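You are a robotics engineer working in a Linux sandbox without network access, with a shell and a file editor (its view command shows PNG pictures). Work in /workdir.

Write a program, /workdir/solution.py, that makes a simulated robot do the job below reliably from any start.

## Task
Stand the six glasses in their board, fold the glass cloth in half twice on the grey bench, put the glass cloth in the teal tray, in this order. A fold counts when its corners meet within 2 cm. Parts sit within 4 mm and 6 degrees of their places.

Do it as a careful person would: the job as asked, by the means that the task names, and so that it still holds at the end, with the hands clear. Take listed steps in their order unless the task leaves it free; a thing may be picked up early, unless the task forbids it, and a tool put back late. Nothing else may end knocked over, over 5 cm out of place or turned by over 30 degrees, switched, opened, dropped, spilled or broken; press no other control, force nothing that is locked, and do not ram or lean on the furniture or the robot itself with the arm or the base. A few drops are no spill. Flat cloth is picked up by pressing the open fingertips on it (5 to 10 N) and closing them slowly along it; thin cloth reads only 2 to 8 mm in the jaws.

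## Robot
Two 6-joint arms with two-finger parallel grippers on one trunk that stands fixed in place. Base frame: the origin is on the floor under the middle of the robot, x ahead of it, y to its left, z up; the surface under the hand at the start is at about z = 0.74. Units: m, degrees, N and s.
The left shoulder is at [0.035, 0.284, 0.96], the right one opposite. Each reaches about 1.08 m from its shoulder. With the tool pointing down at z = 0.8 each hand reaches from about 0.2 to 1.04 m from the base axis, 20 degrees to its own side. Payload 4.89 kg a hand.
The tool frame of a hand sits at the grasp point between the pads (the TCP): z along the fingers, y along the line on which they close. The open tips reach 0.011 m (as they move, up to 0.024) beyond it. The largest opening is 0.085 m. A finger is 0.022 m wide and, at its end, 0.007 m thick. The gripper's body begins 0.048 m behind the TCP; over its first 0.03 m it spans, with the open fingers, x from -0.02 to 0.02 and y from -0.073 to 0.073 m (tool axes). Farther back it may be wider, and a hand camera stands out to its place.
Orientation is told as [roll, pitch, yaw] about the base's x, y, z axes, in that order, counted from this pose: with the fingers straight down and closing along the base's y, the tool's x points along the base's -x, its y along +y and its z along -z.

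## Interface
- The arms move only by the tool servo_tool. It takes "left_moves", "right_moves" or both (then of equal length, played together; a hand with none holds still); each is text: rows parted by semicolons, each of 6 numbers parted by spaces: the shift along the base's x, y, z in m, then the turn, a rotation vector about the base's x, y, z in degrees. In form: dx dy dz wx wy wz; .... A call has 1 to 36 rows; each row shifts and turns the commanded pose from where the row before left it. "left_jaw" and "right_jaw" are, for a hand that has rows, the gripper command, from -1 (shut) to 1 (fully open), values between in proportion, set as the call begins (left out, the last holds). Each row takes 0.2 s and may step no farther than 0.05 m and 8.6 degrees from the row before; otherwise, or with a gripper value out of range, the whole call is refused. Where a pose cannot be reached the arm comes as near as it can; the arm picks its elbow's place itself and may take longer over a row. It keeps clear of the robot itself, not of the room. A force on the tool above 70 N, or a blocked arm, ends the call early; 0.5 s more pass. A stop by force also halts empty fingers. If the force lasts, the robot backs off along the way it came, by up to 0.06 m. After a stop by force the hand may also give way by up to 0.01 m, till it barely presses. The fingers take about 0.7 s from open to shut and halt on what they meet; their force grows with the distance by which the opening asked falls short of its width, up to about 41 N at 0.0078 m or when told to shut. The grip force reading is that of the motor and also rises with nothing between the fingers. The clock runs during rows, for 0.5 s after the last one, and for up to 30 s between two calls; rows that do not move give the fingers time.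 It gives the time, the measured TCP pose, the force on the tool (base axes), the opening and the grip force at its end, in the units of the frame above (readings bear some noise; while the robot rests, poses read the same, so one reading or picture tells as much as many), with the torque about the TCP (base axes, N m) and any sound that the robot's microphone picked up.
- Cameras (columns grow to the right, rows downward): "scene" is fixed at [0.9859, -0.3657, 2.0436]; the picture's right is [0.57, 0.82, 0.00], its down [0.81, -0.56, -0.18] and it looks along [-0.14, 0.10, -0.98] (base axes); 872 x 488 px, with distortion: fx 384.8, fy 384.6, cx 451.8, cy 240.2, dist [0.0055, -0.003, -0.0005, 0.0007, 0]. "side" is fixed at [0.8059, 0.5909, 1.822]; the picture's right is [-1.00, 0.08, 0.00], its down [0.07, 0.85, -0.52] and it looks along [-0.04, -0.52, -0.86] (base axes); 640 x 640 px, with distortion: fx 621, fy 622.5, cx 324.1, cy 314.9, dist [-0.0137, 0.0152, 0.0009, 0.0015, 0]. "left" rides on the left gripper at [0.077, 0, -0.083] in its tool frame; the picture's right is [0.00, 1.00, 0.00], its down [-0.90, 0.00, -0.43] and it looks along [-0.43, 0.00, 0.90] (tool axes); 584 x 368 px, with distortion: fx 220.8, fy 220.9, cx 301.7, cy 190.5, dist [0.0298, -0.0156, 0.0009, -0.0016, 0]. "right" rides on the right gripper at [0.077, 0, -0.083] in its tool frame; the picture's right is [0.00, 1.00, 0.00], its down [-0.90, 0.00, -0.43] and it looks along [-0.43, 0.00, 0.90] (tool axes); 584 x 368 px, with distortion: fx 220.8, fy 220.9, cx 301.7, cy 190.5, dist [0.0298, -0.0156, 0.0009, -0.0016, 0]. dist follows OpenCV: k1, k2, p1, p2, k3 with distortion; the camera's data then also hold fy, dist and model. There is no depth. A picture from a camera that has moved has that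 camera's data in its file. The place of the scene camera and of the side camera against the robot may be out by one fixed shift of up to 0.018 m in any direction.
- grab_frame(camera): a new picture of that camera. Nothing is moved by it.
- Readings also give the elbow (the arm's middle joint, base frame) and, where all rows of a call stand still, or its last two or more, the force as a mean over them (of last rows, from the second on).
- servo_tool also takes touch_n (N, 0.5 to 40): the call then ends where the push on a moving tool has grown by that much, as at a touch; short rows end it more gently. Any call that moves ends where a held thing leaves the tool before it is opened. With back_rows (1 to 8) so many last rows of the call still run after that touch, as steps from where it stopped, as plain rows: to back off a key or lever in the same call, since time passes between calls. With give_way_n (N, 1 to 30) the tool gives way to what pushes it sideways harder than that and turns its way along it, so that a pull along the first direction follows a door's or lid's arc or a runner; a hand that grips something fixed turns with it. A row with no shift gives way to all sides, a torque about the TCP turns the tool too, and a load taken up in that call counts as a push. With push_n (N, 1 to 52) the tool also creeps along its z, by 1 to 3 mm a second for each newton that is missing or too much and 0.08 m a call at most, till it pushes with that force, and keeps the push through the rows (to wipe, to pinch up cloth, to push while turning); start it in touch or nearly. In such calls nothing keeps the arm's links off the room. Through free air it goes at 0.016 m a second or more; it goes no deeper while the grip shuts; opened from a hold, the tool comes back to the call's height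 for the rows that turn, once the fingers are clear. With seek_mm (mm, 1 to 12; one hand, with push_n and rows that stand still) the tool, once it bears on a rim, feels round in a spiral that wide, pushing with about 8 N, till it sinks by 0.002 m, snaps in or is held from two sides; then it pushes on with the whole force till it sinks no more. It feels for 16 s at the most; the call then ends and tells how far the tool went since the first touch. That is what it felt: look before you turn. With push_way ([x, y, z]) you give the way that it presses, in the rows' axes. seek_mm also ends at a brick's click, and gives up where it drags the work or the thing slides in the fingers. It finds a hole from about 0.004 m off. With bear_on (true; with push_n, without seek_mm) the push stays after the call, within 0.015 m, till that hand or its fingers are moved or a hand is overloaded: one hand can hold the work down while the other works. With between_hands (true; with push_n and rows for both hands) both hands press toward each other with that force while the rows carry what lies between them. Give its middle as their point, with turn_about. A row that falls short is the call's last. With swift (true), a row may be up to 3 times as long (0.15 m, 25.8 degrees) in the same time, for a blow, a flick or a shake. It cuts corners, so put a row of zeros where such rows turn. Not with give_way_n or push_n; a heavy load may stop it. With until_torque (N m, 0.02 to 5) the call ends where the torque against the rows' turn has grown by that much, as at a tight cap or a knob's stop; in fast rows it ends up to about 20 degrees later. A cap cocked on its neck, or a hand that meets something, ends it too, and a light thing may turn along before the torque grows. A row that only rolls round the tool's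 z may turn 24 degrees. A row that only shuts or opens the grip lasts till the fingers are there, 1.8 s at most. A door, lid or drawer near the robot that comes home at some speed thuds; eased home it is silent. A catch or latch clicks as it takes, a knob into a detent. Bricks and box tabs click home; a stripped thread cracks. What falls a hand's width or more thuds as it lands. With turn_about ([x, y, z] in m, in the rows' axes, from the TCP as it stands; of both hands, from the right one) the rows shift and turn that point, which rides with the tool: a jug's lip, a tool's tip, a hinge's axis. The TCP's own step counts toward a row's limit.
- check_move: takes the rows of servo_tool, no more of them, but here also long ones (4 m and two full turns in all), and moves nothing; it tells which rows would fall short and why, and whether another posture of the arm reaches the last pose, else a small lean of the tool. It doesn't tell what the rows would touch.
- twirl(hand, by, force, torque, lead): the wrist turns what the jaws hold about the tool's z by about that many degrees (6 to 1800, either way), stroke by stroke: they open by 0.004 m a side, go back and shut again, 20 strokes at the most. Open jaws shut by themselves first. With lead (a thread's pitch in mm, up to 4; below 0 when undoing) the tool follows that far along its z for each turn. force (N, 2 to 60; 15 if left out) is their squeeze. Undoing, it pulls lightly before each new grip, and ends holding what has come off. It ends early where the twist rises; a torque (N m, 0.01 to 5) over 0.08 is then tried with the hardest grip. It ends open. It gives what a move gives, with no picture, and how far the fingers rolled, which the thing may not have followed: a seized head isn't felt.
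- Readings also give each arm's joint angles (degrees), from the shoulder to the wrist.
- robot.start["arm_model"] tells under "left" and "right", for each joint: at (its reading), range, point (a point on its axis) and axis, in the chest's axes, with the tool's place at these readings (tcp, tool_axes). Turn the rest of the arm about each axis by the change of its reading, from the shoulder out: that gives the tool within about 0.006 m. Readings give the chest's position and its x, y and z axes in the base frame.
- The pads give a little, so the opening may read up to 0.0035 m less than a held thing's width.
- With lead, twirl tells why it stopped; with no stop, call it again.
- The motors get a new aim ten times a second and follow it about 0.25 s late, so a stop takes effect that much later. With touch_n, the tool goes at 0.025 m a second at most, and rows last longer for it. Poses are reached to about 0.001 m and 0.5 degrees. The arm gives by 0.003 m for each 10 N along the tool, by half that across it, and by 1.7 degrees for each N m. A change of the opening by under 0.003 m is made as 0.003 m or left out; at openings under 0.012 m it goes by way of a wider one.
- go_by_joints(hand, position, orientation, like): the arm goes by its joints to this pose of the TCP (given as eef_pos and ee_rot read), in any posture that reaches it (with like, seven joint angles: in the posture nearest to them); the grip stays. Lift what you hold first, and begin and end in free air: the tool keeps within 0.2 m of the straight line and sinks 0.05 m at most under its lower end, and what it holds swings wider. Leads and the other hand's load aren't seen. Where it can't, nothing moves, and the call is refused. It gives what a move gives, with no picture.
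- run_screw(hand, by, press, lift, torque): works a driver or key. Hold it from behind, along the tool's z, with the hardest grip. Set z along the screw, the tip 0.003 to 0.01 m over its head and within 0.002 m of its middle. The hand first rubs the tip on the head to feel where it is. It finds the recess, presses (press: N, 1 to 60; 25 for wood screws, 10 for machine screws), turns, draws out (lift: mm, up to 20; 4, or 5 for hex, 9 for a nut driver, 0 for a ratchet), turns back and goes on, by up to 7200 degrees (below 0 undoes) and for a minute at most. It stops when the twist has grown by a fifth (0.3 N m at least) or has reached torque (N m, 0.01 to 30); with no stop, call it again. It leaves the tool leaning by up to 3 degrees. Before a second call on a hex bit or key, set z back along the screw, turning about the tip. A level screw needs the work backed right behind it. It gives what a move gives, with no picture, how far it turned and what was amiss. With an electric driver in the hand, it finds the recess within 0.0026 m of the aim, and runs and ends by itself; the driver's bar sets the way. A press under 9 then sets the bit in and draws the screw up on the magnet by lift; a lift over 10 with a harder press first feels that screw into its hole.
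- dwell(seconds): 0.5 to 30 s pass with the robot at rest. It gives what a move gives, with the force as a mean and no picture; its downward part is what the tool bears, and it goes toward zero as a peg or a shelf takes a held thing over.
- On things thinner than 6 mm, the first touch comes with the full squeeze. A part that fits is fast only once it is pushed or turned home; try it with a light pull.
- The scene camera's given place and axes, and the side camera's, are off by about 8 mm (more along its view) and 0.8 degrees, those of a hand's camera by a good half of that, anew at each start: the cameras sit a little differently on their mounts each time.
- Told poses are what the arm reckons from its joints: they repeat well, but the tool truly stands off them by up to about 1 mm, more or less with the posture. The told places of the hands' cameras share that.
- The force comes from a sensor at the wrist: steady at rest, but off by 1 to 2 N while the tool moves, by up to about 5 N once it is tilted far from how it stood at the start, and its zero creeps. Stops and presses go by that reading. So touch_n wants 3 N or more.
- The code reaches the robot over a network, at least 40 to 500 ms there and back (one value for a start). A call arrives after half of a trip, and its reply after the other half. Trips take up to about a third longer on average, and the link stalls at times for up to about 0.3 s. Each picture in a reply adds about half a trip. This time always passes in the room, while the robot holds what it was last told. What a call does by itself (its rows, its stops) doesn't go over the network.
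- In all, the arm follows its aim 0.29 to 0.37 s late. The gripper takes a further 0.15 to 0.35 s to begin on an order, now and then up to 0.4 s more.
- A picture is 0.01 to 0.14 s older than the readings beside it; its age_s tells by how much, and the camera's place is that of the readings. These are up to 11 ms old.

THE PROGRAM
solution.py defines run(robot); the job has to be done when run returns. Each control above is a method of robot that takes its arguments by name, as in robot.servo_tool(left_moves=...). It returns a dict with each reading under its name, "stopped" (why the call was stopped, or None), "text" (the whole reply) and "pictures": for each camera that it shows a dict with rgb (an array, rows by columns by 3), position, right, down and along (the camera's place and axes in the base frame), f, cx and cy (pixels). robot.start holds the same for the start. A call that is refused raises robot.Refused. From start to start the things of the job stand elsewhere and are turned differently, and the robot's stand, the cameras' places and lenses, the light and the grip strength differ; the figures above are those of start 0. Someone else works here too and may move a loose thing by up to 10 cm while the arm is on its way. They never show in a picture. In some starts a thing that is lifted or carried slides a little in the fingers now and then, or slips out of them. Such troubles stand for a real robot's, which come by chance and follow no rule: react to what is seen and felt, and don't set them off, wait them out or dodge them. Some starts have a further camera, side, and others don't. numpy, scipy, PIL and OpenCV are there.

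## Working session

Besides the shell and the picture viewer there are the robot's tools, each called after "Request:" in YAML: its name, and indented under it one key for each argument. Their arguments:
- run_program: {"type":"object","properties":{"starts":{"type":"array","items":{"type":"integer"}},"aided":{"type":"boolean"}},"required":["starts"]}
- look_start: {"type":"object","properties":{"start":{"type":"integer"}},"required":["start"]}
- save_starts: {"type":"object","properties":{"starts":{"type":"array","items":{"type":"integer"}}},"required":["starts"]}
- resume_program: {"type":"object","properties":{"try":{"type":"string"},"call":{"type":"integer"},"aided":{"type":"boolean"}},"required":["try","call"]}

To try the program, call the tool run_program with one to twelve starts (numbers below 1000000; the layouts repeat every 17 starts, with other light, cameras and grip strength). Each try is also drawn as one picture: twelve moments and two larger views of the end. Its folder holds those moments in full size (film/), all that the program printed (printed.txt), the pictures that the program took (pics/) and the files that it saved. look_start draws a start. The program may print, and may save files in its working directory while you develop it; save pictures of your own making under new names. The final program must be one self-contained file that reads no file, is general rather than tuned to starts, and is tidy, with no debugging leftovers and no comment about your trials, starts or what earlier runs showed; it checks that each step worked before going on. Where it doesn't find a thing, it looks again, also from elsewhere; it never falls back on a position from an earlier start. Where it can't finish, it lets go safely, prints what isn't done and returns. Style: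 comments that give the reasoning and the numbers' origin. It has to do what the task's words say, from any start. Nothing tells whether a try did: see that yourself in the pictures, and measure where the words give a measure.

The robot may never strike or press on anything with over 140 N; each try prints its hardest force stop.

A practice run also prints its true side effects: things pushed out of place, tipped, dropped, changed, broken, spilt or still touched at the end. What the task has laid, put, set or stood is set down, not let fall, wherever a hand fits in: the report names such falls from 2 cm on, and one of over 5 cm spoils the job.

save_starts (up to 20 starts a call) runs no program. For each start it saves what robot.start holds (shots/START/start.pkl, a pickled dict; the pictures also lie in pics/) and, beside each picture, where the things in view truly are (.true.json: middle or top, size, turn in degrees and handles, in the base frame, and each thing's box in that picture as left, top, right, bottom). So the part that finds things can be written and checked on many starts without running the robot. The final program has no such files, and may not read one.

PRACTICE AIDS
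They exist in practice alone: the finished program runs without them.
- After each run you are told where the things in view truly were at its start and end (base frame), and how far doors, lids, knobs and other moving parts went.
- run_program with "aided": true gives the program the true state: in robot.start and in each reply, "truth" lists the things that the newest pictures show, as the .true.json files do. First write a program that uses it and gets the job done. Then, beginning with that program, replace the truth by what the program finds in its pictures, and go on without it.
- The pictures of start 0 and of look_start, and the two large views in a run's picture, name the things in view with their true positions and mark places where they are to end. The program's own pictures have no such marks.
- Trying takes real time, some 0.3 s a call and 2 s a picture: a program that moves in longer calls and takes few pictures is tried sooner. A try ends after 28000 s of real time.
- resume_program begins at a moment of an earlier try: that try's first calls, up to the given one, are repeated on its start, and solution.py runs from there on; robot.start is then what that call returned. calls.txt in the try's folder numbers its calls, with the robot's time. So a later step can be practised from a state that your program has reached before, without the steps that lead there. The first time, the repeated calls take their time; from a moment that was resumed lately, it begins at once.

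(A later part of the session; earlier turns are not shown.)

```bash
cd /workdir; ls; ls src dev old; wc -l src/*.py dev/*.py; cat src/10_core.py
```

```text
__pycache__
dev
old
pics
runs
shots
solution.py
src
start0
dev:
aid.py
base0.py
build.sh
cl.py
ed.py
lib.py
mock.py
mont.py
qg.py
quiet.py
show.py
t1.py
t2.py
t_cl.py
t_lay.py
t_room.py
x.py
x_glass.py

old:
cl.py
qg.py
src_v1

src:
10_core.py
20_cam.py
30_bench.py
40_glasses.py
  270 src/10_core.py
  243 src/20_cam.py
  185 src/30_bench.py
  351 src/40_glasses.py
   27 dev/aid.py
   29 dev/base0.py
  161 dev/cl.py
    4 dev/ed.py
   36 dev/lib.py
   25 dev/mock.py
   12 dev/mont.py
   48 dev/qg.py
    5 dev/quiet.py
   12 dev/show.py
   16 dev/t1.py
   11 dev/t2.py
    9 dev/t_cl.py
   15 dev/t_lay.py
   25 dev/t_room.py
   13 dev/x.py
   49 dev/x_glass.py
 1546 total
import itertools
import math

import cv2
import numpy as np
from scipy import ndimage
from scipy.optimize import least_squares
from scipy.spatial.transform import Rotation

HANDS = ("left", "right")
SIDE = {"left": 1.0, "right": -1.0}
OTHER = {"left": "right", "right": "left"}

# From the robot's description.
TOP = 0.74                                  # the bench top
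OPEN = 0.085                                # the largest opening
TOOL_DOWN = np.diag([-1.0, 1.0, -1.0])      # the tool's axes with the fingers straight down
CAMERA = np.array([0.077, 0.0, -0.083])     # a hand's camera in the tool's axes

# The things of the job, as measured.
BENCH = (0.68, 1.18)
BOARD = (0.196, 0.132, 0.02)
HOLE_PITCH, HOLE_DEPTH = 0.064, 0.014
GLASS_HEIGHT, RIM_RADIUS, FOOT_RADIUS = 0.06, 0.02275, 0.017
TRAY = (0.30, 0.23, 0.025)
TRAY_FLOOR = TOP + 0.004
LONG, SHORT = 0.432, 0.294                  # the cloth's sides


class Trouble(Exception):
    """A step that cannot be done; the text says why."""


# ---------------------------------------------------------------- geometry

def norm(v):
    return float(np.linalg.norm(v))


def unit(v):
    v = np.asarray(v, float)
    return v / max(norm(v), 1e-9)


def heading(degrees):
    return np.array([math.cos(math.radians(degrees)), math.sin(math.radians(degrees))])


def bearing(v):
    return math.degrees(math.atan2(v[1], v[0]))


def across(v):
    return np.array([-v[1], v[0]])


def wrap(degrees, period=360.0):
    return (degrees + period / 2) % period - period / 2


def nearest_turn(degrees, near, period=360.0):
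    return near + wrap(degrees - near, period)


def at(xy, z):
    """Points of the plane (one or many) lifted to height z."""
    xy = np.asarray(xy, float)[..., :2]
    return np.concatenate([xy, np.broadcast_to(np.asarray(z, float), xy.shape[:-1])[..., None]], -1)


def rectangle(place, size):
    """Corners, counter-clockwise, of a rectangle at (x, y, bearing of its first side)."""
    signs = np.array([(1, 1), (-1, 1), (-1, -1), (1, -1)]) * np.array(size[:2]) / 2
    along = heading(place[2])
    return np.asarray(place[:2]) + signs[:, :1] * along + signs[:, 1:] * across(along)


# A hand's pose is six numbers: the TCP, the lean (the way in which the fingers swing out of the
# vertical, as long as its angle in degrees) and the yaw. The yaw is not wrapped, so it tells which way
# round to turn. The jaws close across heading(yaw), and the camera sits on the side of -heading(yaw).

def pose(xy, z, yaw=0.0, lean=(0.0, 0.0)):
    return np.array([xy[0], xy[1], z, lean[0], lean[1], yaw], float)


def swing(lean):
    """The rotation that swings a downward axis out by a lean."""
    return Rotation.from_rotvec([lean[1], -lean[0], 0.0], degrees=True)


def turn_of(p):
    return swing(p[3:5]) * Rotation.from_euler("z", p[5], degrees=True)


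def axes(p):
    """The tool's axes (columns) at a pose."""
    return turn_of(p).as_matrix() @ TOOL_DOWN


def shifted(p, xy=(0.0, 0.0), up=0.0):
    return p + np.array([xy[0], xy[1], up, 0, 0, 0])


def raised(p, up):
    return shifted(p, up=up)


def placed(point, in_tool, yaw, lean):
    """The pose that brings a point of the tool to a point of the room."""
    p = pose(point, point[2], yaw, lean)
    p[:3] -= axes(p) @ np.asarray(in_tool, float)
    return p


def tip_reach(opening):
    """How far the fingertips stand beyond the TCP: they swing forward as they close (measured by touch)."""
    return float(np.interp(opening, [0, 0.02, 0.043, 0.066, OPEN], [0.024, 0.0236, 0.0217, 0.017, 0.011]))


def finger_boxes(opening):
    """Both fingers as boxes (ranges of x, y, z) in the tool's axes; the links are judged from pictures."""
    half, end = opening / 2, tip_reach(opening)
    finger = [((-0.011, 0.011), (half - 0.001, half + 0.008), (end - 0.015, end)),
              ((-0.012, 0.012), (half - 0.001, half + 0.013), (end - 0.038, end - 0.015)),
              ((-0.016, 0.016), (half - 0.001, half + 0.024), (end - 0.055, end - 0.038)),
              ((-0.020, 0.020), (half - 0.003, half + 0.034), (end - 0.075, end - 0.055))]
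    return finger + [(x, (-y[1], -y[0]), z) for x, y, z in finger]


# ---------------------------------------------------------------- the arms

class Linkage:
    """Reach of one arm in the posture that it starts in, from the link lengths in arm_model."""

    def __init__(self, hand, start):
        model = start["arm_model"][hand]
        points = np.array(model["point"]) + start["chest position"]
        self.side = SIDE[hand]
        self.base = points[0]
        lift_axis = np.array(model["axis"][1])
        upper = points[3] - points[1]
        self.span = norm(upper - lift_axis * (upper @ lift_axis)) + norm(points[4] - points[3])
        self.offset = abs((points[5] - self.base) @ lift_axis)
        to_tcp = np.array(model["tcp"]) + start["chest position"] - points[5]
        self.tool = abs(to_tcp @ np.array(model["axis"][6]))
        self.knuckle = math.sqrt(to_tcp @ to_tcp - self.tool ** 2)

    def outward(self, xy):
        return unit(np.asarray(xy)[:2] - self.base[:2])

    def reaches(self, p, spare=0.01):
        """True if the elbow stays a little bent, the last joint within 170 of its 175 degrees, and the
        wrist (0.06 m thick from its middle) above the glasses."""
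        z = axes(p)[:, 2]
        wrist = p[:3] - self.tool * z
        out = (wrist - self.base)[:2]
        turn = bearing(out) + self.side * math.degrees(math.asin(min(1.0, self.offset / norm(out))))
        normal = at(across(heading(turn)), 0.0)
        joint = wrist - self.knuckle * unit(np.cross(z, normal)) + self.side * self.offset * normal
        return norm(joint - self.base) <= self.span - spare and abs(p[5] - turn) <= 170.0 and joint[2] >= TOP + 0.13

    def eased(self, point, in_tool, yaw, lean=(0.0, 0.0), most=50):
        """Like placed, with the fingers swung outward as far as it takes to reach; None if that fails."""
        for degrees in range(0, most + 1, 2):
            p = placed(point, in_tool, yaw, np.asarray(lean) + degrees * self.outward(point))
            if self.reaches(p, 0.015):
                return p
        return None


class Arms:
    """Moves both hands along way points and keeps the newest readings."""

    def __init__(self, robot):
        self.robot = robot
        self.reading = robot.start
        self.linkage = {h: Linkage(h, robot.start) for h in HANDS}
        self.aim = {h: np.zeros(6) for h in HANDS}
        self.resync()

    def measured(self, hand):
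        turn = Rotation.from_euler("xyz", self.reading[hand + "_ee_rot"], degrees=True)
        down = turn.apply([0.0, 0.0, -1.0])
        lean = unit(down[:2]) * math.degrees(math.atan2(norm(down[:2]), -down[2]))
        yaw = bearing((swing(lean).inv() * turn).apply([1.0, 0.0, 0.0]))
        place = self.reading[hand + "_eef_pos"]
        return pose(place, place[2], nearest_turn(yaw, self.aim[hand][5]), lean)

    def width(self, hand):
        return self.reading[hand + "_grip_width"]

    def force(self, hand):
        return np.array(self.reading.get(hand + "_mean force", self.reading[hand + "_contact_force"]))

    def resync(self, hands=HANDS):
        """Takes the resting pose in free air as the commanded one, so that errors do not add up."""
        for h in hands:
            self.aim[h] = self.measured(h)

    def go(self, ways, speed=0.23, opening=None, wait=0, ramp=1, **options):
        """Moves the hands through their way points together; returns why it was stopped, or None.

        ways maps a hand to one pose or a list of poses (lists of equal length). speed is in m/s,
        opening (m, by hand) is set as the move begins, wait adds so many rows at rest, and the speed
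        builds up and dies down over ramp rows, which keeps what is carried from swinging.
        """
        tracks = {h: np.vstack([self.aim[h], np.reshape(w, (-1, 6))]) for h, w in ways.items()}
        # A row lasts 0.2 s and may hold 0.05 m and 8.6 degrees; 7 leaves room for turns about two axes.
        legs = np.max([np.maximum(np.linalg.norm(np.diff(t[:, :3], axis=0), axis=1) / (0.2 * speed),
                                  np.linalg.norm(np.diff(t[:, 3:], axis=0), axis=1) / 7.0)
                       for t in tracks.values()], axis=0)
        knots = np.concatenate([[0.0], np.cumsum(legs + 1e-9)])
        pace = np.ones(0)
        while pace.sum() < knots[-1] - 1e-6:
            row = np.arange(1, len(pace) + 2)
            pace = np.minimum(1.0, np.minimum(row, row[::-1]) / (ramp + 1))
        marks = np.concatenate([[0.0], np.cumsum(pace) / max(pace.sum(), 1e-9) * knots[-1],
                                [knots[-1]] * (wait if len(pace) else max(wait, 1))])
        poses = {h: np.stack([np.interp(marks, knots, t[:, k]) for k in range(6)], 1) for h, t in tracks.items()}
        jaws = {h + "_jaw": float(np.clip(2 * w / OPEN - 1, -1, 1)) for h, w in (opening or {}).items()}
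        for first in range(0, len(marks) - 1, 36):
            part = {h: p[first:first + 37] for h, p in poses.items()}
            rows = {h + "_moves": self.rows(p) for h, p in part.items()}
            self.reading = self.robot.servo_tool(**rows, **jaws, **options)
            stopped = self.reading["stopped"]
            for h, p in part.items():
                self.aim[h] = p[-1].copy()
                if stopped or "push_n" in options:
                    # The robot has put the commanded pose where the tool got to, less the arm's give
                    # of 0.3 mm for each newton.
                    self.aim[h][:3] = self.measured(h)[:3]
                    self.aim[h][2] -= 0.0003 * max(0.0, self.force(h)[2])
                    if stopped and np.ptp(p[:, 3:], axis=0).max() > 0.1:
                        self.aim[h][5] = self.yaw_after_stop(h, p)
                        self.aim[h][3:] = self.measured(h)[3:]
            if stopped:
                return stopped
            jaws = {}
        return None

    def yaw_after_stop(self, hand, poses):
        """The yaw of the row that a stopped hand got to, which tells the whole turns in its reading."""
        now = self.measured(hand)
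        return min(poses[:, 5], key=lambda yaw: abs(wrap(yaw - now[5])))

    @staticmethod
    def rows(poses):
        steps = [np.r_[b[:3] - a[:3], (turn_of(b) * turn_of(a).inv()).as_rotvec(degrees=True)]
                 for a, b in zip(poses, poses[1:])]
        return ";".join(" ".join("%.6f" % v for v in step) for step in steps)

    def grip(self, opening, wait=4, **options):
        """Sets the opening of the hands named, at rest."""
        return self.go({h: self.aim[h] for h in opening}, opening=opening, wait=wait, **options)

    def travel(self, goals, opening=None, clear=TOP + 0.12):
        """Takes empty hands to poses: first up to the height that clears everything, last down."""
        def lifted(hand, p):
            higher = self.linkage[hand].eased(at(p, clear), (0, 0, 0), p[5], p[3:5]) if p[2] < clear else None
            return p if higher is None else higher

        ways = {h: [lifted(h, self.aim[h]), lifted(h, p), p] for h, p in goals.items()}
        stopped = self.go(ways, opening=opening, wait=1)
        if stopped:
            raise Trouble("an arm was stopped on its way: " + stopped)
        self.resync(goals)

    def park(self, hands=HANDS):
        """Draws the hands back to their own sides, short of the bench and out of the other's way."""
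        self.travel({h: pose((0.40, 0.42 * SIDE[h]), TOP + 0.30) for h in hands})
```

```bash
cd /workdir; cat src/20_cam.py; cat src/30_bench.py
```

```text
# ---------------------------------------------------------------- the cameras

class View:
    """One picture of a hand's camera, with the camera's place and the picture's colours.

    Colours are told as tints, logarithms of ratios of the channels against those of the bench's grey.
    Shade does not change them: wood reads yellow above 0.6, the cloth about 0.2, a glass about -0.15,
    and the tray reads red far below 0.
    """

    def __init__(self, hand, picture, tool, opening):
        self.hand, self.tool, self.opening = hand, tool, opening
        self.rgb = cv2.GaussianBlur(np.asarray(picture["rgb"])[..., :3].astype(np.float32), (0, 0), 0.6)
        self.focal = np.array([picture["f"], picture.get("fy", picture["f"])], float)
        self.centre = np.array([picture["cx"], picture["cy"]], float)
        self.dist = np.array(picture.get("dist", np.zeros(5)), float)
        self.told_place = np.array(picture["position"], float)
        told = np.stack([picture["right"], picture["down"], picture["along"]], 1)
        self.told_axes = Rotation.from_matrix(told).as_matrix()
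        self.set_mount(np.zeros(6))

    def set_mount(self, mount):
        """Corrects the told place by a shift (m) and a turn (radians) in the camera's axes."""
        self.place = self.told_place + self.told_axes @ mount[:3]
        self.axes = self.told_axes @ Rotation.from_rotvec(mount[3:]).as_matrix()

    def develop(self, grey):
        """Works out the tints, and the pixels that tell something: not black, not the hand's own fingers."""
        balanced = self.rgb / grey
        log = np.log(balanced + 4.0)
        self.yellow = (log[..., 0] + log[..., 1]) / 2 - log[..., 2]
        self.red = log[..., 0] - log[..., 1]
        self.light = balanced.mean(2) / np.percentile(balanced.mean(2), 75)
        own = np.zeros(self.light.shape, np.uint8)
        own[int(0.9 * len(own)):] = 1                   # the palm fills the lowest tenth
        for box in finger_boxes(self.opening):
            corners = self.tool[:3] + np.array(list(itertools.product(*box))) @ axes(self.tool).T
            cv2.fillConvexPoly(own, cv2.convexHull(self.project(corners).astype(np.int32)), 1)
        self.unhidden = cv2.dilate(own, np.ones((9, 9), np.uint8)) == 0
        self.clear = self.unhidden & (cv2.GaussianBlur(self.light, (0, 0), 1.0) > 0.2)

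    def project(self, points):
        """Pixels of points; those behind the camera or far outside its field go off the picture."""
        q = (np.asarray(points, float) - self.place) @ self.axes
        depth = np.maximum(q[..., 2], 1e-6)
        x, y = np.clip(q[..., 0] / depth, -9, 9), np.clip(q[..., 1] / depth, -9, 9)
        r2 = np.minimum(x * x + y * y, 3.0)             # the lens model holds to the picture's corners
        k1, k2, p1, p2, k3 = self.dist
        radial = 1 + r2 * (k1 + r2 * (k2 + r2 * k3))
        pixel = np.stack([x * radial + 2 * p1 * x * y + p2 * (r2 + 2 * x * x),
                          y * radial + p1 * (r2 + 2 * y * y) + 2 * p2 * x * y], -1) * self.focal + self.centre
        return np.where(q[..., 2:] > 1e-3, pixel, -1000.0)

    def shadow(self, points, z=TOP):
        """Where the lines of sight through points meet the level plane at height z."""
        ray = np.asarray(points, float) - self.place
        return self.place[:2] + ray[..., :2] * (z - self.place[2]) / np.minimum(ray[..., 2:], -1e-3)

    @staticmethod
    def sample(image, pixels):
        """Values of an image at pixels; zero off the picture."""
        pixels = np.asarray(pixels, np.float32)
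        flat = pixels.reshape(-1, 2)
        count = len(flat)
        flat = np.vstack([flat, np.zeros((1024 - count % 1024, 2), np.float32)]).reshape(-1, 1024, 2)
        got = cv2.remap(np.asarray(image, np.float32), flat, None, cv2.INTER_LINEAR)
        return got.reshape((-1,) + image.shape[2:])[:count].reshape(pixels.shape[:-1] + image.shape[2:])


class Grid:
    """Square cells on a level plane; a map on it has x down its rows and y along its columns."""

    def __init__(self, low, high, cell):
        self.low, self.cell = np.array(low, float), cell
        self.shape = tuple(np.ceil((np.array(high) - self.low) / cell).astype(int))
        self.xy = np.moveaxis(np.indices(self.shape), 0, -1) * cell + self.low

    def index(self, xy):
        return (np.asarray(xy)[..., :2] - self.low) / self.cell

    def read(self, image, xy, outside=0.0):
        where = np.moveaxis(self.index(xy), -1, 0)
        got = ndimage.map_coordinates(np.asarray(image, np.float32), where.reshape(2, -1), order=1, cval=outside)
        return got.reshape(where.shape[1:])

    def peak(self, image):
        return self.xy[np.unravel_index(np.argmax(image), self.shape)]

    def fill(self, polygon):
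        mask = np.zeros(self.shape, np.uint8)
        cv2.fillPoly(mask, [np.round(self.index(polygon)[:, ::-1] * 16).astype(np.int32)], 1, shift=4)
        return mask.astype(bool)

    def depth(self, mask):
        """The distance to a mask's border: above zero inside it, below zero outside."""
        if mask.all() or not mask.any():
            return np.where(mask, 1.0, -1.0)
        return (ndimage.distance_transform_edt(mask) - ndimage.distance_transform_edt(~mask)) * self.cell

    def mosaic(self, views, image_of, z, valid_of=lambda view: view.clear):
        """The mean of the views' images on the plane at height z, and the cells that any of them saw."""
        total, weight = np.zeros(self.shape), np.zeros(self.shape)
        points = at(self.xy, z)
        for view in views:
            pixels = view.project(points)
            # A view counts by the pixels that it spends on a cell.
            share = (view.sample(valid_of(view), pixels) > 0.99) / np.linalg.norm(points - view.place, axis=2) ** 3
            total += share * view.sample(image_of(view), pixels)
            weight += share
        return total / np.maximum(weight, 1e-9), weight > 0


class Eyes:
    """Takes the pictures, and keeps each camera's mount and the colour that it gives the bench."""

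    # The middle of what the fingers leave free lies 10 degrees from the tool's axis.
    SIGHT = np.array([-math.sin(math.radians(10)), 0.0, math.cos(math.radians(10))])

    def __init__(self, arms):
        self.arms = arms
        self.mount = {h: np.zeros(6) for h in HANDS}
        self.grey = {}

    def look(self, hand):
        picture = self.arms.robot.grab_frame(camera=hand)["pictures"][hand]
        view = View(hand, picture, self.arms.measured(hand), self.arms.width(hand))
        view.set_mount(self.mount[hand])
        if hand not in self.grey:
            # The bench fills most of what lies before the robot, so the median is its colour.
            pixels = view.project(at(Grid((0.6, -0.4), (1.05, 0.4), 0.005).xy, TOP))
            rgb = view.sample(view.rgb, pixels).reshape(-1, 3)
            rgb = rgb[rgb.mean(1) > 0.5 * np.percentile(rgb.mean(1), 90)]
            self.grey[hand] = np.median(rgb / rgb.mean(1, keepdims=True), axis=0).astype(np.float32)
        view.develop(self.grey[hand])
        return view

    def viewpoint(self, hand, target, distance, yaw, slant=(0.0, 0.0)):
        """A pose that shows a point: from straight above, or aslant and from farther where the reach asks it."""
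        for farther in np.arange(0.0, 0.5, 0.05):
            p = self.arms.linkage[hand].eased(target, CAMERA + (distance + farther) * self.SIGHT, yaw,
                                              np.asarray(slant) - 10 * heading(yaw), 36)
            if p is not None:
                return p
        return None

    def look_at(self, hand, target, distance, yaw=None, slant=(0.0, 0.0)):
        """Takes a camera over a point and looks; it keeps to the yaw, or its own, unless another shows it better."""
        wanted = self.arms.aim[hand][5] if yaw is None else yaw
        ideal = np.asarray(target) - distance * swing(slant).apply([0.0, 0.0, -1.0])
        poses = [self.viewpoint(hand, target, distance, wanted + turn, slant) for turn in range(-180, 181, 30)]
        poses = [p for p in poses if p is not None]
        if not poses:
            raise Trouble("the %s camera cannot be brought to look at %s" % (hand, np.round(target, 2)))
        per_degree = 0.0002 if yaw is None else 0.002
        best = min(poses, key=lambda p: norm(p[:3] + axes(p) @ CAMERA - ideal) + per_degree * abs(p[5] - wanted))
        self.arms.travel({hand: best}, {hand: OPEN})
        return self.look(hand)


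# ---------------------------------------------------------------- fitting a body's outline to pictures

def outline_of(view, vertices):
    """Points on the outline of a convex body in a view: each as a mix of the vertices, its pixel and its normal."""
    flat = view.shadow(vertices)
    hull = cv2.convexHull(flat.astype(np.float32), returnPoints=False)[:, 0]
    hull = np.append(hull, hull[0])
    lengths = np.concatenate([[0.0], np.cumsum(np.linalg.norm(np.diff(flat[hull], axis=0), axis=1))])
    every = 3.0 * norm(at(flat.mean(0), TOP) - view.place) / view.focal[0]      # about three pixels
    marks = np.interp(np.arange(every / 2, lengths[-1], every), lengths, np.arange(len(hull)))
    side, part = marks.astype(int), (marks % 1)[:, None]
    first, second = np.eye(len(vertices))[hull[side]], np.eye(len(vertices))[hull[side + 1]]
    mix = first * (1 - part) + second * part
    pixels = view.project(mix @ vertices)
    along = view.project((mix + 0.01 * (second - first)) @ vertices) - pixels
    along /= np.maximum(np.linalg.norm(along, axis=1, keepdims=True), 1e-9)
    return mix, pixels, np.stack([-along[:, 1], along[:, 0]], 1)


def best_shift(views, vertices, tint_of, span):
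    """Tries a body all over a square of the plane; gives how well its outline fits at best, and the shift."""
    shifts = at(Grid((-span, -span), (span + 0.001, span + 0.001), 0.004).xy.reshape(-1, 2), 0.0)
    total, count = np.zeros(len(shifts)), 10.0
    for view in views:
        mix, _, normals = outline_of(view, vertices)
        pixels = view.project(mix @ vertices + shifts[:, None])
        probes = np.stack([pixels - 2.5 * normals, pixels + 2.5 * normals])
        inner, outer = view.sample(cv2.GaussianBlur(tint_of(view), (0, 0), 1.2), probes)
        valid = view.sample(view.clear, probes).min(0) > 0.99
        total += np.sum(valid * np.clip((inner - outer) / 0.07, -1.0, 1.0), axis=1)
        count += valid.sum(1)
    best = np.argmax(total / count)
    return (total / count)[best], shifts[best]


def outline_steps(view, vertices, tint_of, reach):
    """Looks for the step in tint across the outline of a convex body, up to reach pixels to either side.

    tint_of(view) is higher on the body than round it. It gives, for the points of the outline that the view
    shows: their mix of the vertices, their outward normals, the pixels of the strongest step, and its height.
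    """
    mix, pixels, normals = outline_of(view, vertices)
    along = normals[:, ::-1] * [1, -1]
    offsets = np.arange(-reach - 3, reach + 3.01, 0.5)
    probes = (pixels[:, None, None] + offsets[:, None, None] * normals[:, None, None]
              + np.array([-1.5, 0.0, 1.5])[:, None] * along[:, None, None])
    valid = view.sample(view.clear, probes).min(2) > 0.99
    # The slope of a smoothed profile, scaled so that a sharp step gives its height.
    steps = -2.5 * math.sqrt(2 * math.pi) * ndimage.gaussian_filter1d(
        view.sample(tint_of(view), probes).mean(2), 2.5, axis=1, order=1, mode="nearest")
    valid = ndimage.minimum_filter1d(valid, 11, axis=1)
    best = np.argmax(np.where(valid, steps, -1.0)[:, 6:-6], axis=1) + 6
    rows = np.arange(len(best))
    before, here, after = (steps[rows, best + k] for k in (-1, 0, 1))
    fine = np.clip((after - before) / np.maximum(2 * (2 * here - before - after), 1e-9), -1, 1)
    shown = valid[:, len(offsets) // 2] & (np.abs(normals).sum(1) > 0.5)
    found = pixels + (offsets[best] + 0.5 * fine)[:, None] * normals
    return mix[shown], normals[shown], found[shown], here[shown]


def fit_outline(views, body, guess, spread, tint_of, least_step, reaches):
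    """Moves the numbers of body(numbers) -> vertices till its outline lies on the steps in all views.

    spread is how far each number may well be off its guess. It gives the numbers and the share of the
    visible outline that lies on a step; that share is 0 if little of the outline is in view.
    """
    guess, spread = np.asarray(guess, float), np.asarray(spread, float)
    change = np.zeros(len(guess))
    for reach in reaches:
        found = [outline_steps(view, body(guess + change * spread), tint_of, reach) for view in views]
        strong = np.concatenate([steps for _, _, _, steps in found]) > least_step

        def misses(change):
            vertices = body(guess + change * spread)
            return np.concatenate([np.sum((view.project(mix @ vertices) - pixels) * normals, axis=1)
                                   for view, (mix, normals, pixels, _) in zip(views, found)])

        if strong.sum() < 8:
            return guess, 0.0
        change = least_squares(lambda c: np.r_[misses(c)[strong], 0.5 * c], change, loss="cauchy",
                               f_scale=max(0.6, reach / 4)).x
    return guess + change * spread, float(np.mean(strong & (np.abs(misses(change)) < 1.5)))


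# ---------------------------------------------------------------- what is on the bench

def box_vertices(place, size):
    corners = rectangle(place, size)
    return np.vstack([at(corners, TOP), at(corners, TOP + size[2])])


def holes_of(place):
    along = heading(place[2])
    return [place[:2] + HOLE_PITCH * (i * along + j * across(along)) for i in (-1, 0, 1) for j in (-0.5, 0.5)]


def circle(radius):
    return radius * np.array([heading(a) for a in range(0, 360, 12)])


def wooden(view):
    return view.yellow


def teal(view):
    return -view.red


def glassy(view):
    return -view.yellow


def fit_board(views, guess, reaches=(16, 8, 4, 3)):
    return fit_outline(views, lambda p: box_vertices(p, BOARD), guess, (0.02, 0.02, 8.0), wooden, 0.2, reaches)


def glass_vertices(middle, lean=(0.0, 0.0), part=1.0):
    """A glass, or that part of it next to the rim, as a cone: by its middle and the way its mouth leans."""
    cone = np.vstack([at(circle(RIM_RADIUS), GLASS_HEIGHT / 2),
                      at(circle(RIM_RADIUS + part * (FOOT_RADIUS - RIM_RADIUS)), GLASS_HEIGHT * (0.5 - part))])
    return middle + swing(-np.asarray(lean)).apply(cone)


def fit_rim(views, xy, foot=TOP, span=0.0):
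    """A standing glass within span of xy, by its top quarter: lower down the wall mirrors the bench."""
    collar = glass_vertices((0.0, 0.0, foot + GLASS_HEIGHT / 2), part=0.25)
    xy = xy + best_shift(views, collar + at(xy, 0.0), glassy, span)[1][:2]
    return fit_outline(views, lambda p: collar + at(p, 0.0), xy, (0.02, 0.02), glassy, 0.03, (5, 3))


class Bench:
    """Where the bench's edges, the board and the tray are, and maps of what lies between them."""

    def __init__(self, arms, eyes):
        self.arms, self.eyes = arms, eyes
        self.grid = Grid((0.25, -0.85), (1.35, 0.8), 0.004)
        self.edge = self.left = self.board = self.tray = None

    def survey(self):
        """The first look round: finds the furniture, then how each camera truly sits on its mount."""
        views = []
        for aside in (0.28, 0.18, 0.38):
            views += self.overview(HANDS, aside)
            if self.find_edges(views) and self.find_board(views) and self.find_tray(views):
                break
        else:
            raise Trouble("the bench, the board and the tray were not all found")
        self.arms.park(["left"])
        self.tray = self.calibrate("right", views, self.tray, TRAY, teal, 0.3)
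        self.arms.park(["right"])
        self.board = self.calibrate("left", views, self.board, BOARD, wooden, 0.2)
        self.find_edges(views)

    def overview(self, hands, aside=0.28):
        """Pictures from 0.45 m up, each hand over its own half of the bench, near and far."""
        views = []
        for x in (0.62, 0.92):
            self.arms.travel({h: self.eyes.viewpoint(h, (x, aside * SIDE[h], TOP), 0.45, 0.0, (12.0, 0.0))
                              for h in hands}, {h: OPEN for h in hands})
            views += [self.eyes.look(h) for h in hands]
        return views

    def calibrate(self, hand, overviews, place, size, tint_of, distance):
        """Fits a camera's mount and a box's place together, to views of the box from all round."""
        views = [view for view in overviews if view.hand == hand]

        def body(numbers):
            self.eyes.mount[hand] = numbers[3:]
            for view in views:
                view.set_mount(numbers[3:])
            return box_vertices(numbers[:3], size)

        for _ in range(2):
            for farther, yaw in ((1.0, 80.0), (1.5, 10.0), (1.1, -40.0), (1.0, -110.0)):
                views.append(self.eyes.look_at(hand, at(place, TOP + size[2]), distance * farther, yaw))
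            # The description gives a hand's camera 4 to 5 mm and about half a degree of error.
            numbers, share = fit_outline(views, body, np.r_[place, np.zeros(6)],
                                         [0.02, 0.02, 8.0] + [0.004] * 3 + [0.008] * 3, tint_of, 0.2, (16, 8, 4, 3))
            print("calibrated", hand, numbers, share)  # DEV
            if share > 0.7:
                return numbers[:3]
            views = self.overview([hand])
            place = self.find_rectangle(views, tint_of, size)
            if place is None:
                break
        raise Trouble("the %s camera could not be calibrated" % hand)

    def find_edges(self, views):
        """The bench's near and left edges: where the dark floor ends. The robot stands square to it."""
        light, seen = self.grid.mosaic(views, lambda v: v.light, TOP, lambda v: v.unhidden)
        x, y = self.grid.xy[:, 0, 0], self.grid.xy[0, :, 1]
        seen = ndimage.minimum_filter(seen, 7)

        def strongest(axis, sign, ticks, strip):
            slope = np.where(seen, sign * ndimage.gaussian_filter(light, 1.0, order=(1 - axis, axis)), 0.0)
            profile = np.median(np.compress(strip, slope, 1 - axis), 1 - axis) * (ticks > 0.3) * (ticks < 0.75)
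            k = int(np.argmax(profile))
            if profile[k] < 0.015:
                return None
            return float(np.average(ticks[k - 2:k + 3], weights=np.maximum(profile[k - 2:k + 3], 0.0)))

        self.edge = strongest(0, 1, x, np.abs(y) < 0.4)
        if self.edge is not None:
            self.left = strongest(1, -1, y, (x > self.edge + 0.05) & (x < self.edge + 0.45))
        return self.edge is not None and self.left is not None

    def top(self, margin=0.0, grid=None):
        """The cells of the bench top."""
        middle = (self.edge + BENCH[0] / 2, self.left - BENCH[1] / 2, 0.0)
        return (grid or self.grid).fill(rectangle(middle, np.array(BENCH) - 2 * margin))

    def find_rectangle(self, views, tint_of, size):
        """The place of a box that is strongly tinted and has none of that tint round it, or None."""
        evidence = self.grid.mosaic(views, lambda v: np.clip(tint_of(v) / 0.1 - 3, -1, 1), TOP + size[2])[0]
        evidence = np.where(self.top(), evidence, -1.0)
        stamp = Grid((-0.224, -0.224), (0.226, 0.226), self.grid.cell)
        best = (0.0, None)
        for angle in range(-90, 90, 3):
            inside = stamp.fill(rectangle((0, 0, angle), size))
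            ring = stamp.fill(rectangle((0, 0, angle), np.array(size) + 0.05)) & ~inside
            score = cv2.filter2D(evidence, -1, (inside / inside.sum() - ring / ring.sum()) / 2)
            if score.max() > best[0]:
                best = (score.max(), np.r_[self.grid.peak(score), angle])
        print("rectangle %.2f" % best[0])  # DEV
        # 1 is a perfect match; bare bench gives 0, and half of the thing hidden 0.5.
        if best[0] < 0.4:
            return None
        return fit_outline(views, lambda p: box_vertices(p, size), best[1], (0.02, 0.02, 8.0), tint_of, 0.2, (8, 4))[0]

    def find_board(self, views):
        self.board = self.find_rectangle(views, wooden, BOARD)
        return self.board is not None

    def find_tray(self, views):
        self.tray = self.find_rectangle(views, teal, TRAY)
        return self.tray is not None

    def glass_spots(self, views):
        """Places on the bench that look like a glass, the clearest first."""
        def bluish(view):
            return np.clip(-view.yellow / 0.15, 0.0, 1.0) * (view.red > -0.2)

        # The wall behind the tray is bluish too, so the search ends at the tray.
        score = self.grid.mosaic(views, bluish, TOP + 0.04)[0] * self.top(-0.01) * (self.grid.xy[..., 1] > self.tray[1])
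        score = ndimage.gaussian_filter(score, 2.5)
        spots = []
        while score.max() > 0.2 and len(spots) < 12:
            spots.append(self.grid.peak(score))
            score[np.linalg.norm(self.grid.xy - spots[-1], axis=2) < 0.045] = 0.0
        return spots

    def cloth_map(self, views, grid, z):
        """How much each cell looks like cloth (0 to 1), and which cells were seen."""
        def creamy(view):
            # Where the picture is burnt out the tint is lost; nothing but the cloth is that light.
            return np.maximum(np.clip(view.yellow / 0.2, 0.0, 1.0), view.rgb.min(2) > 235)

        likeness, seen = grid.mosaic(views, creamy, z)
        beside_board = ~grid.fill(rectangle(self.board, np.array(BOARD) + 0.03))
        return likeness * self.top(-0.004, grid) * beside_board, seen


def largest_patch(mask):
    labels, count = ndimage.label(mask)
    if not count:
        return mask
    return ndimage.binary_fill_holes(labels == 1 + np.argmax(np.bincount(labels.ravel())[1:]))
```

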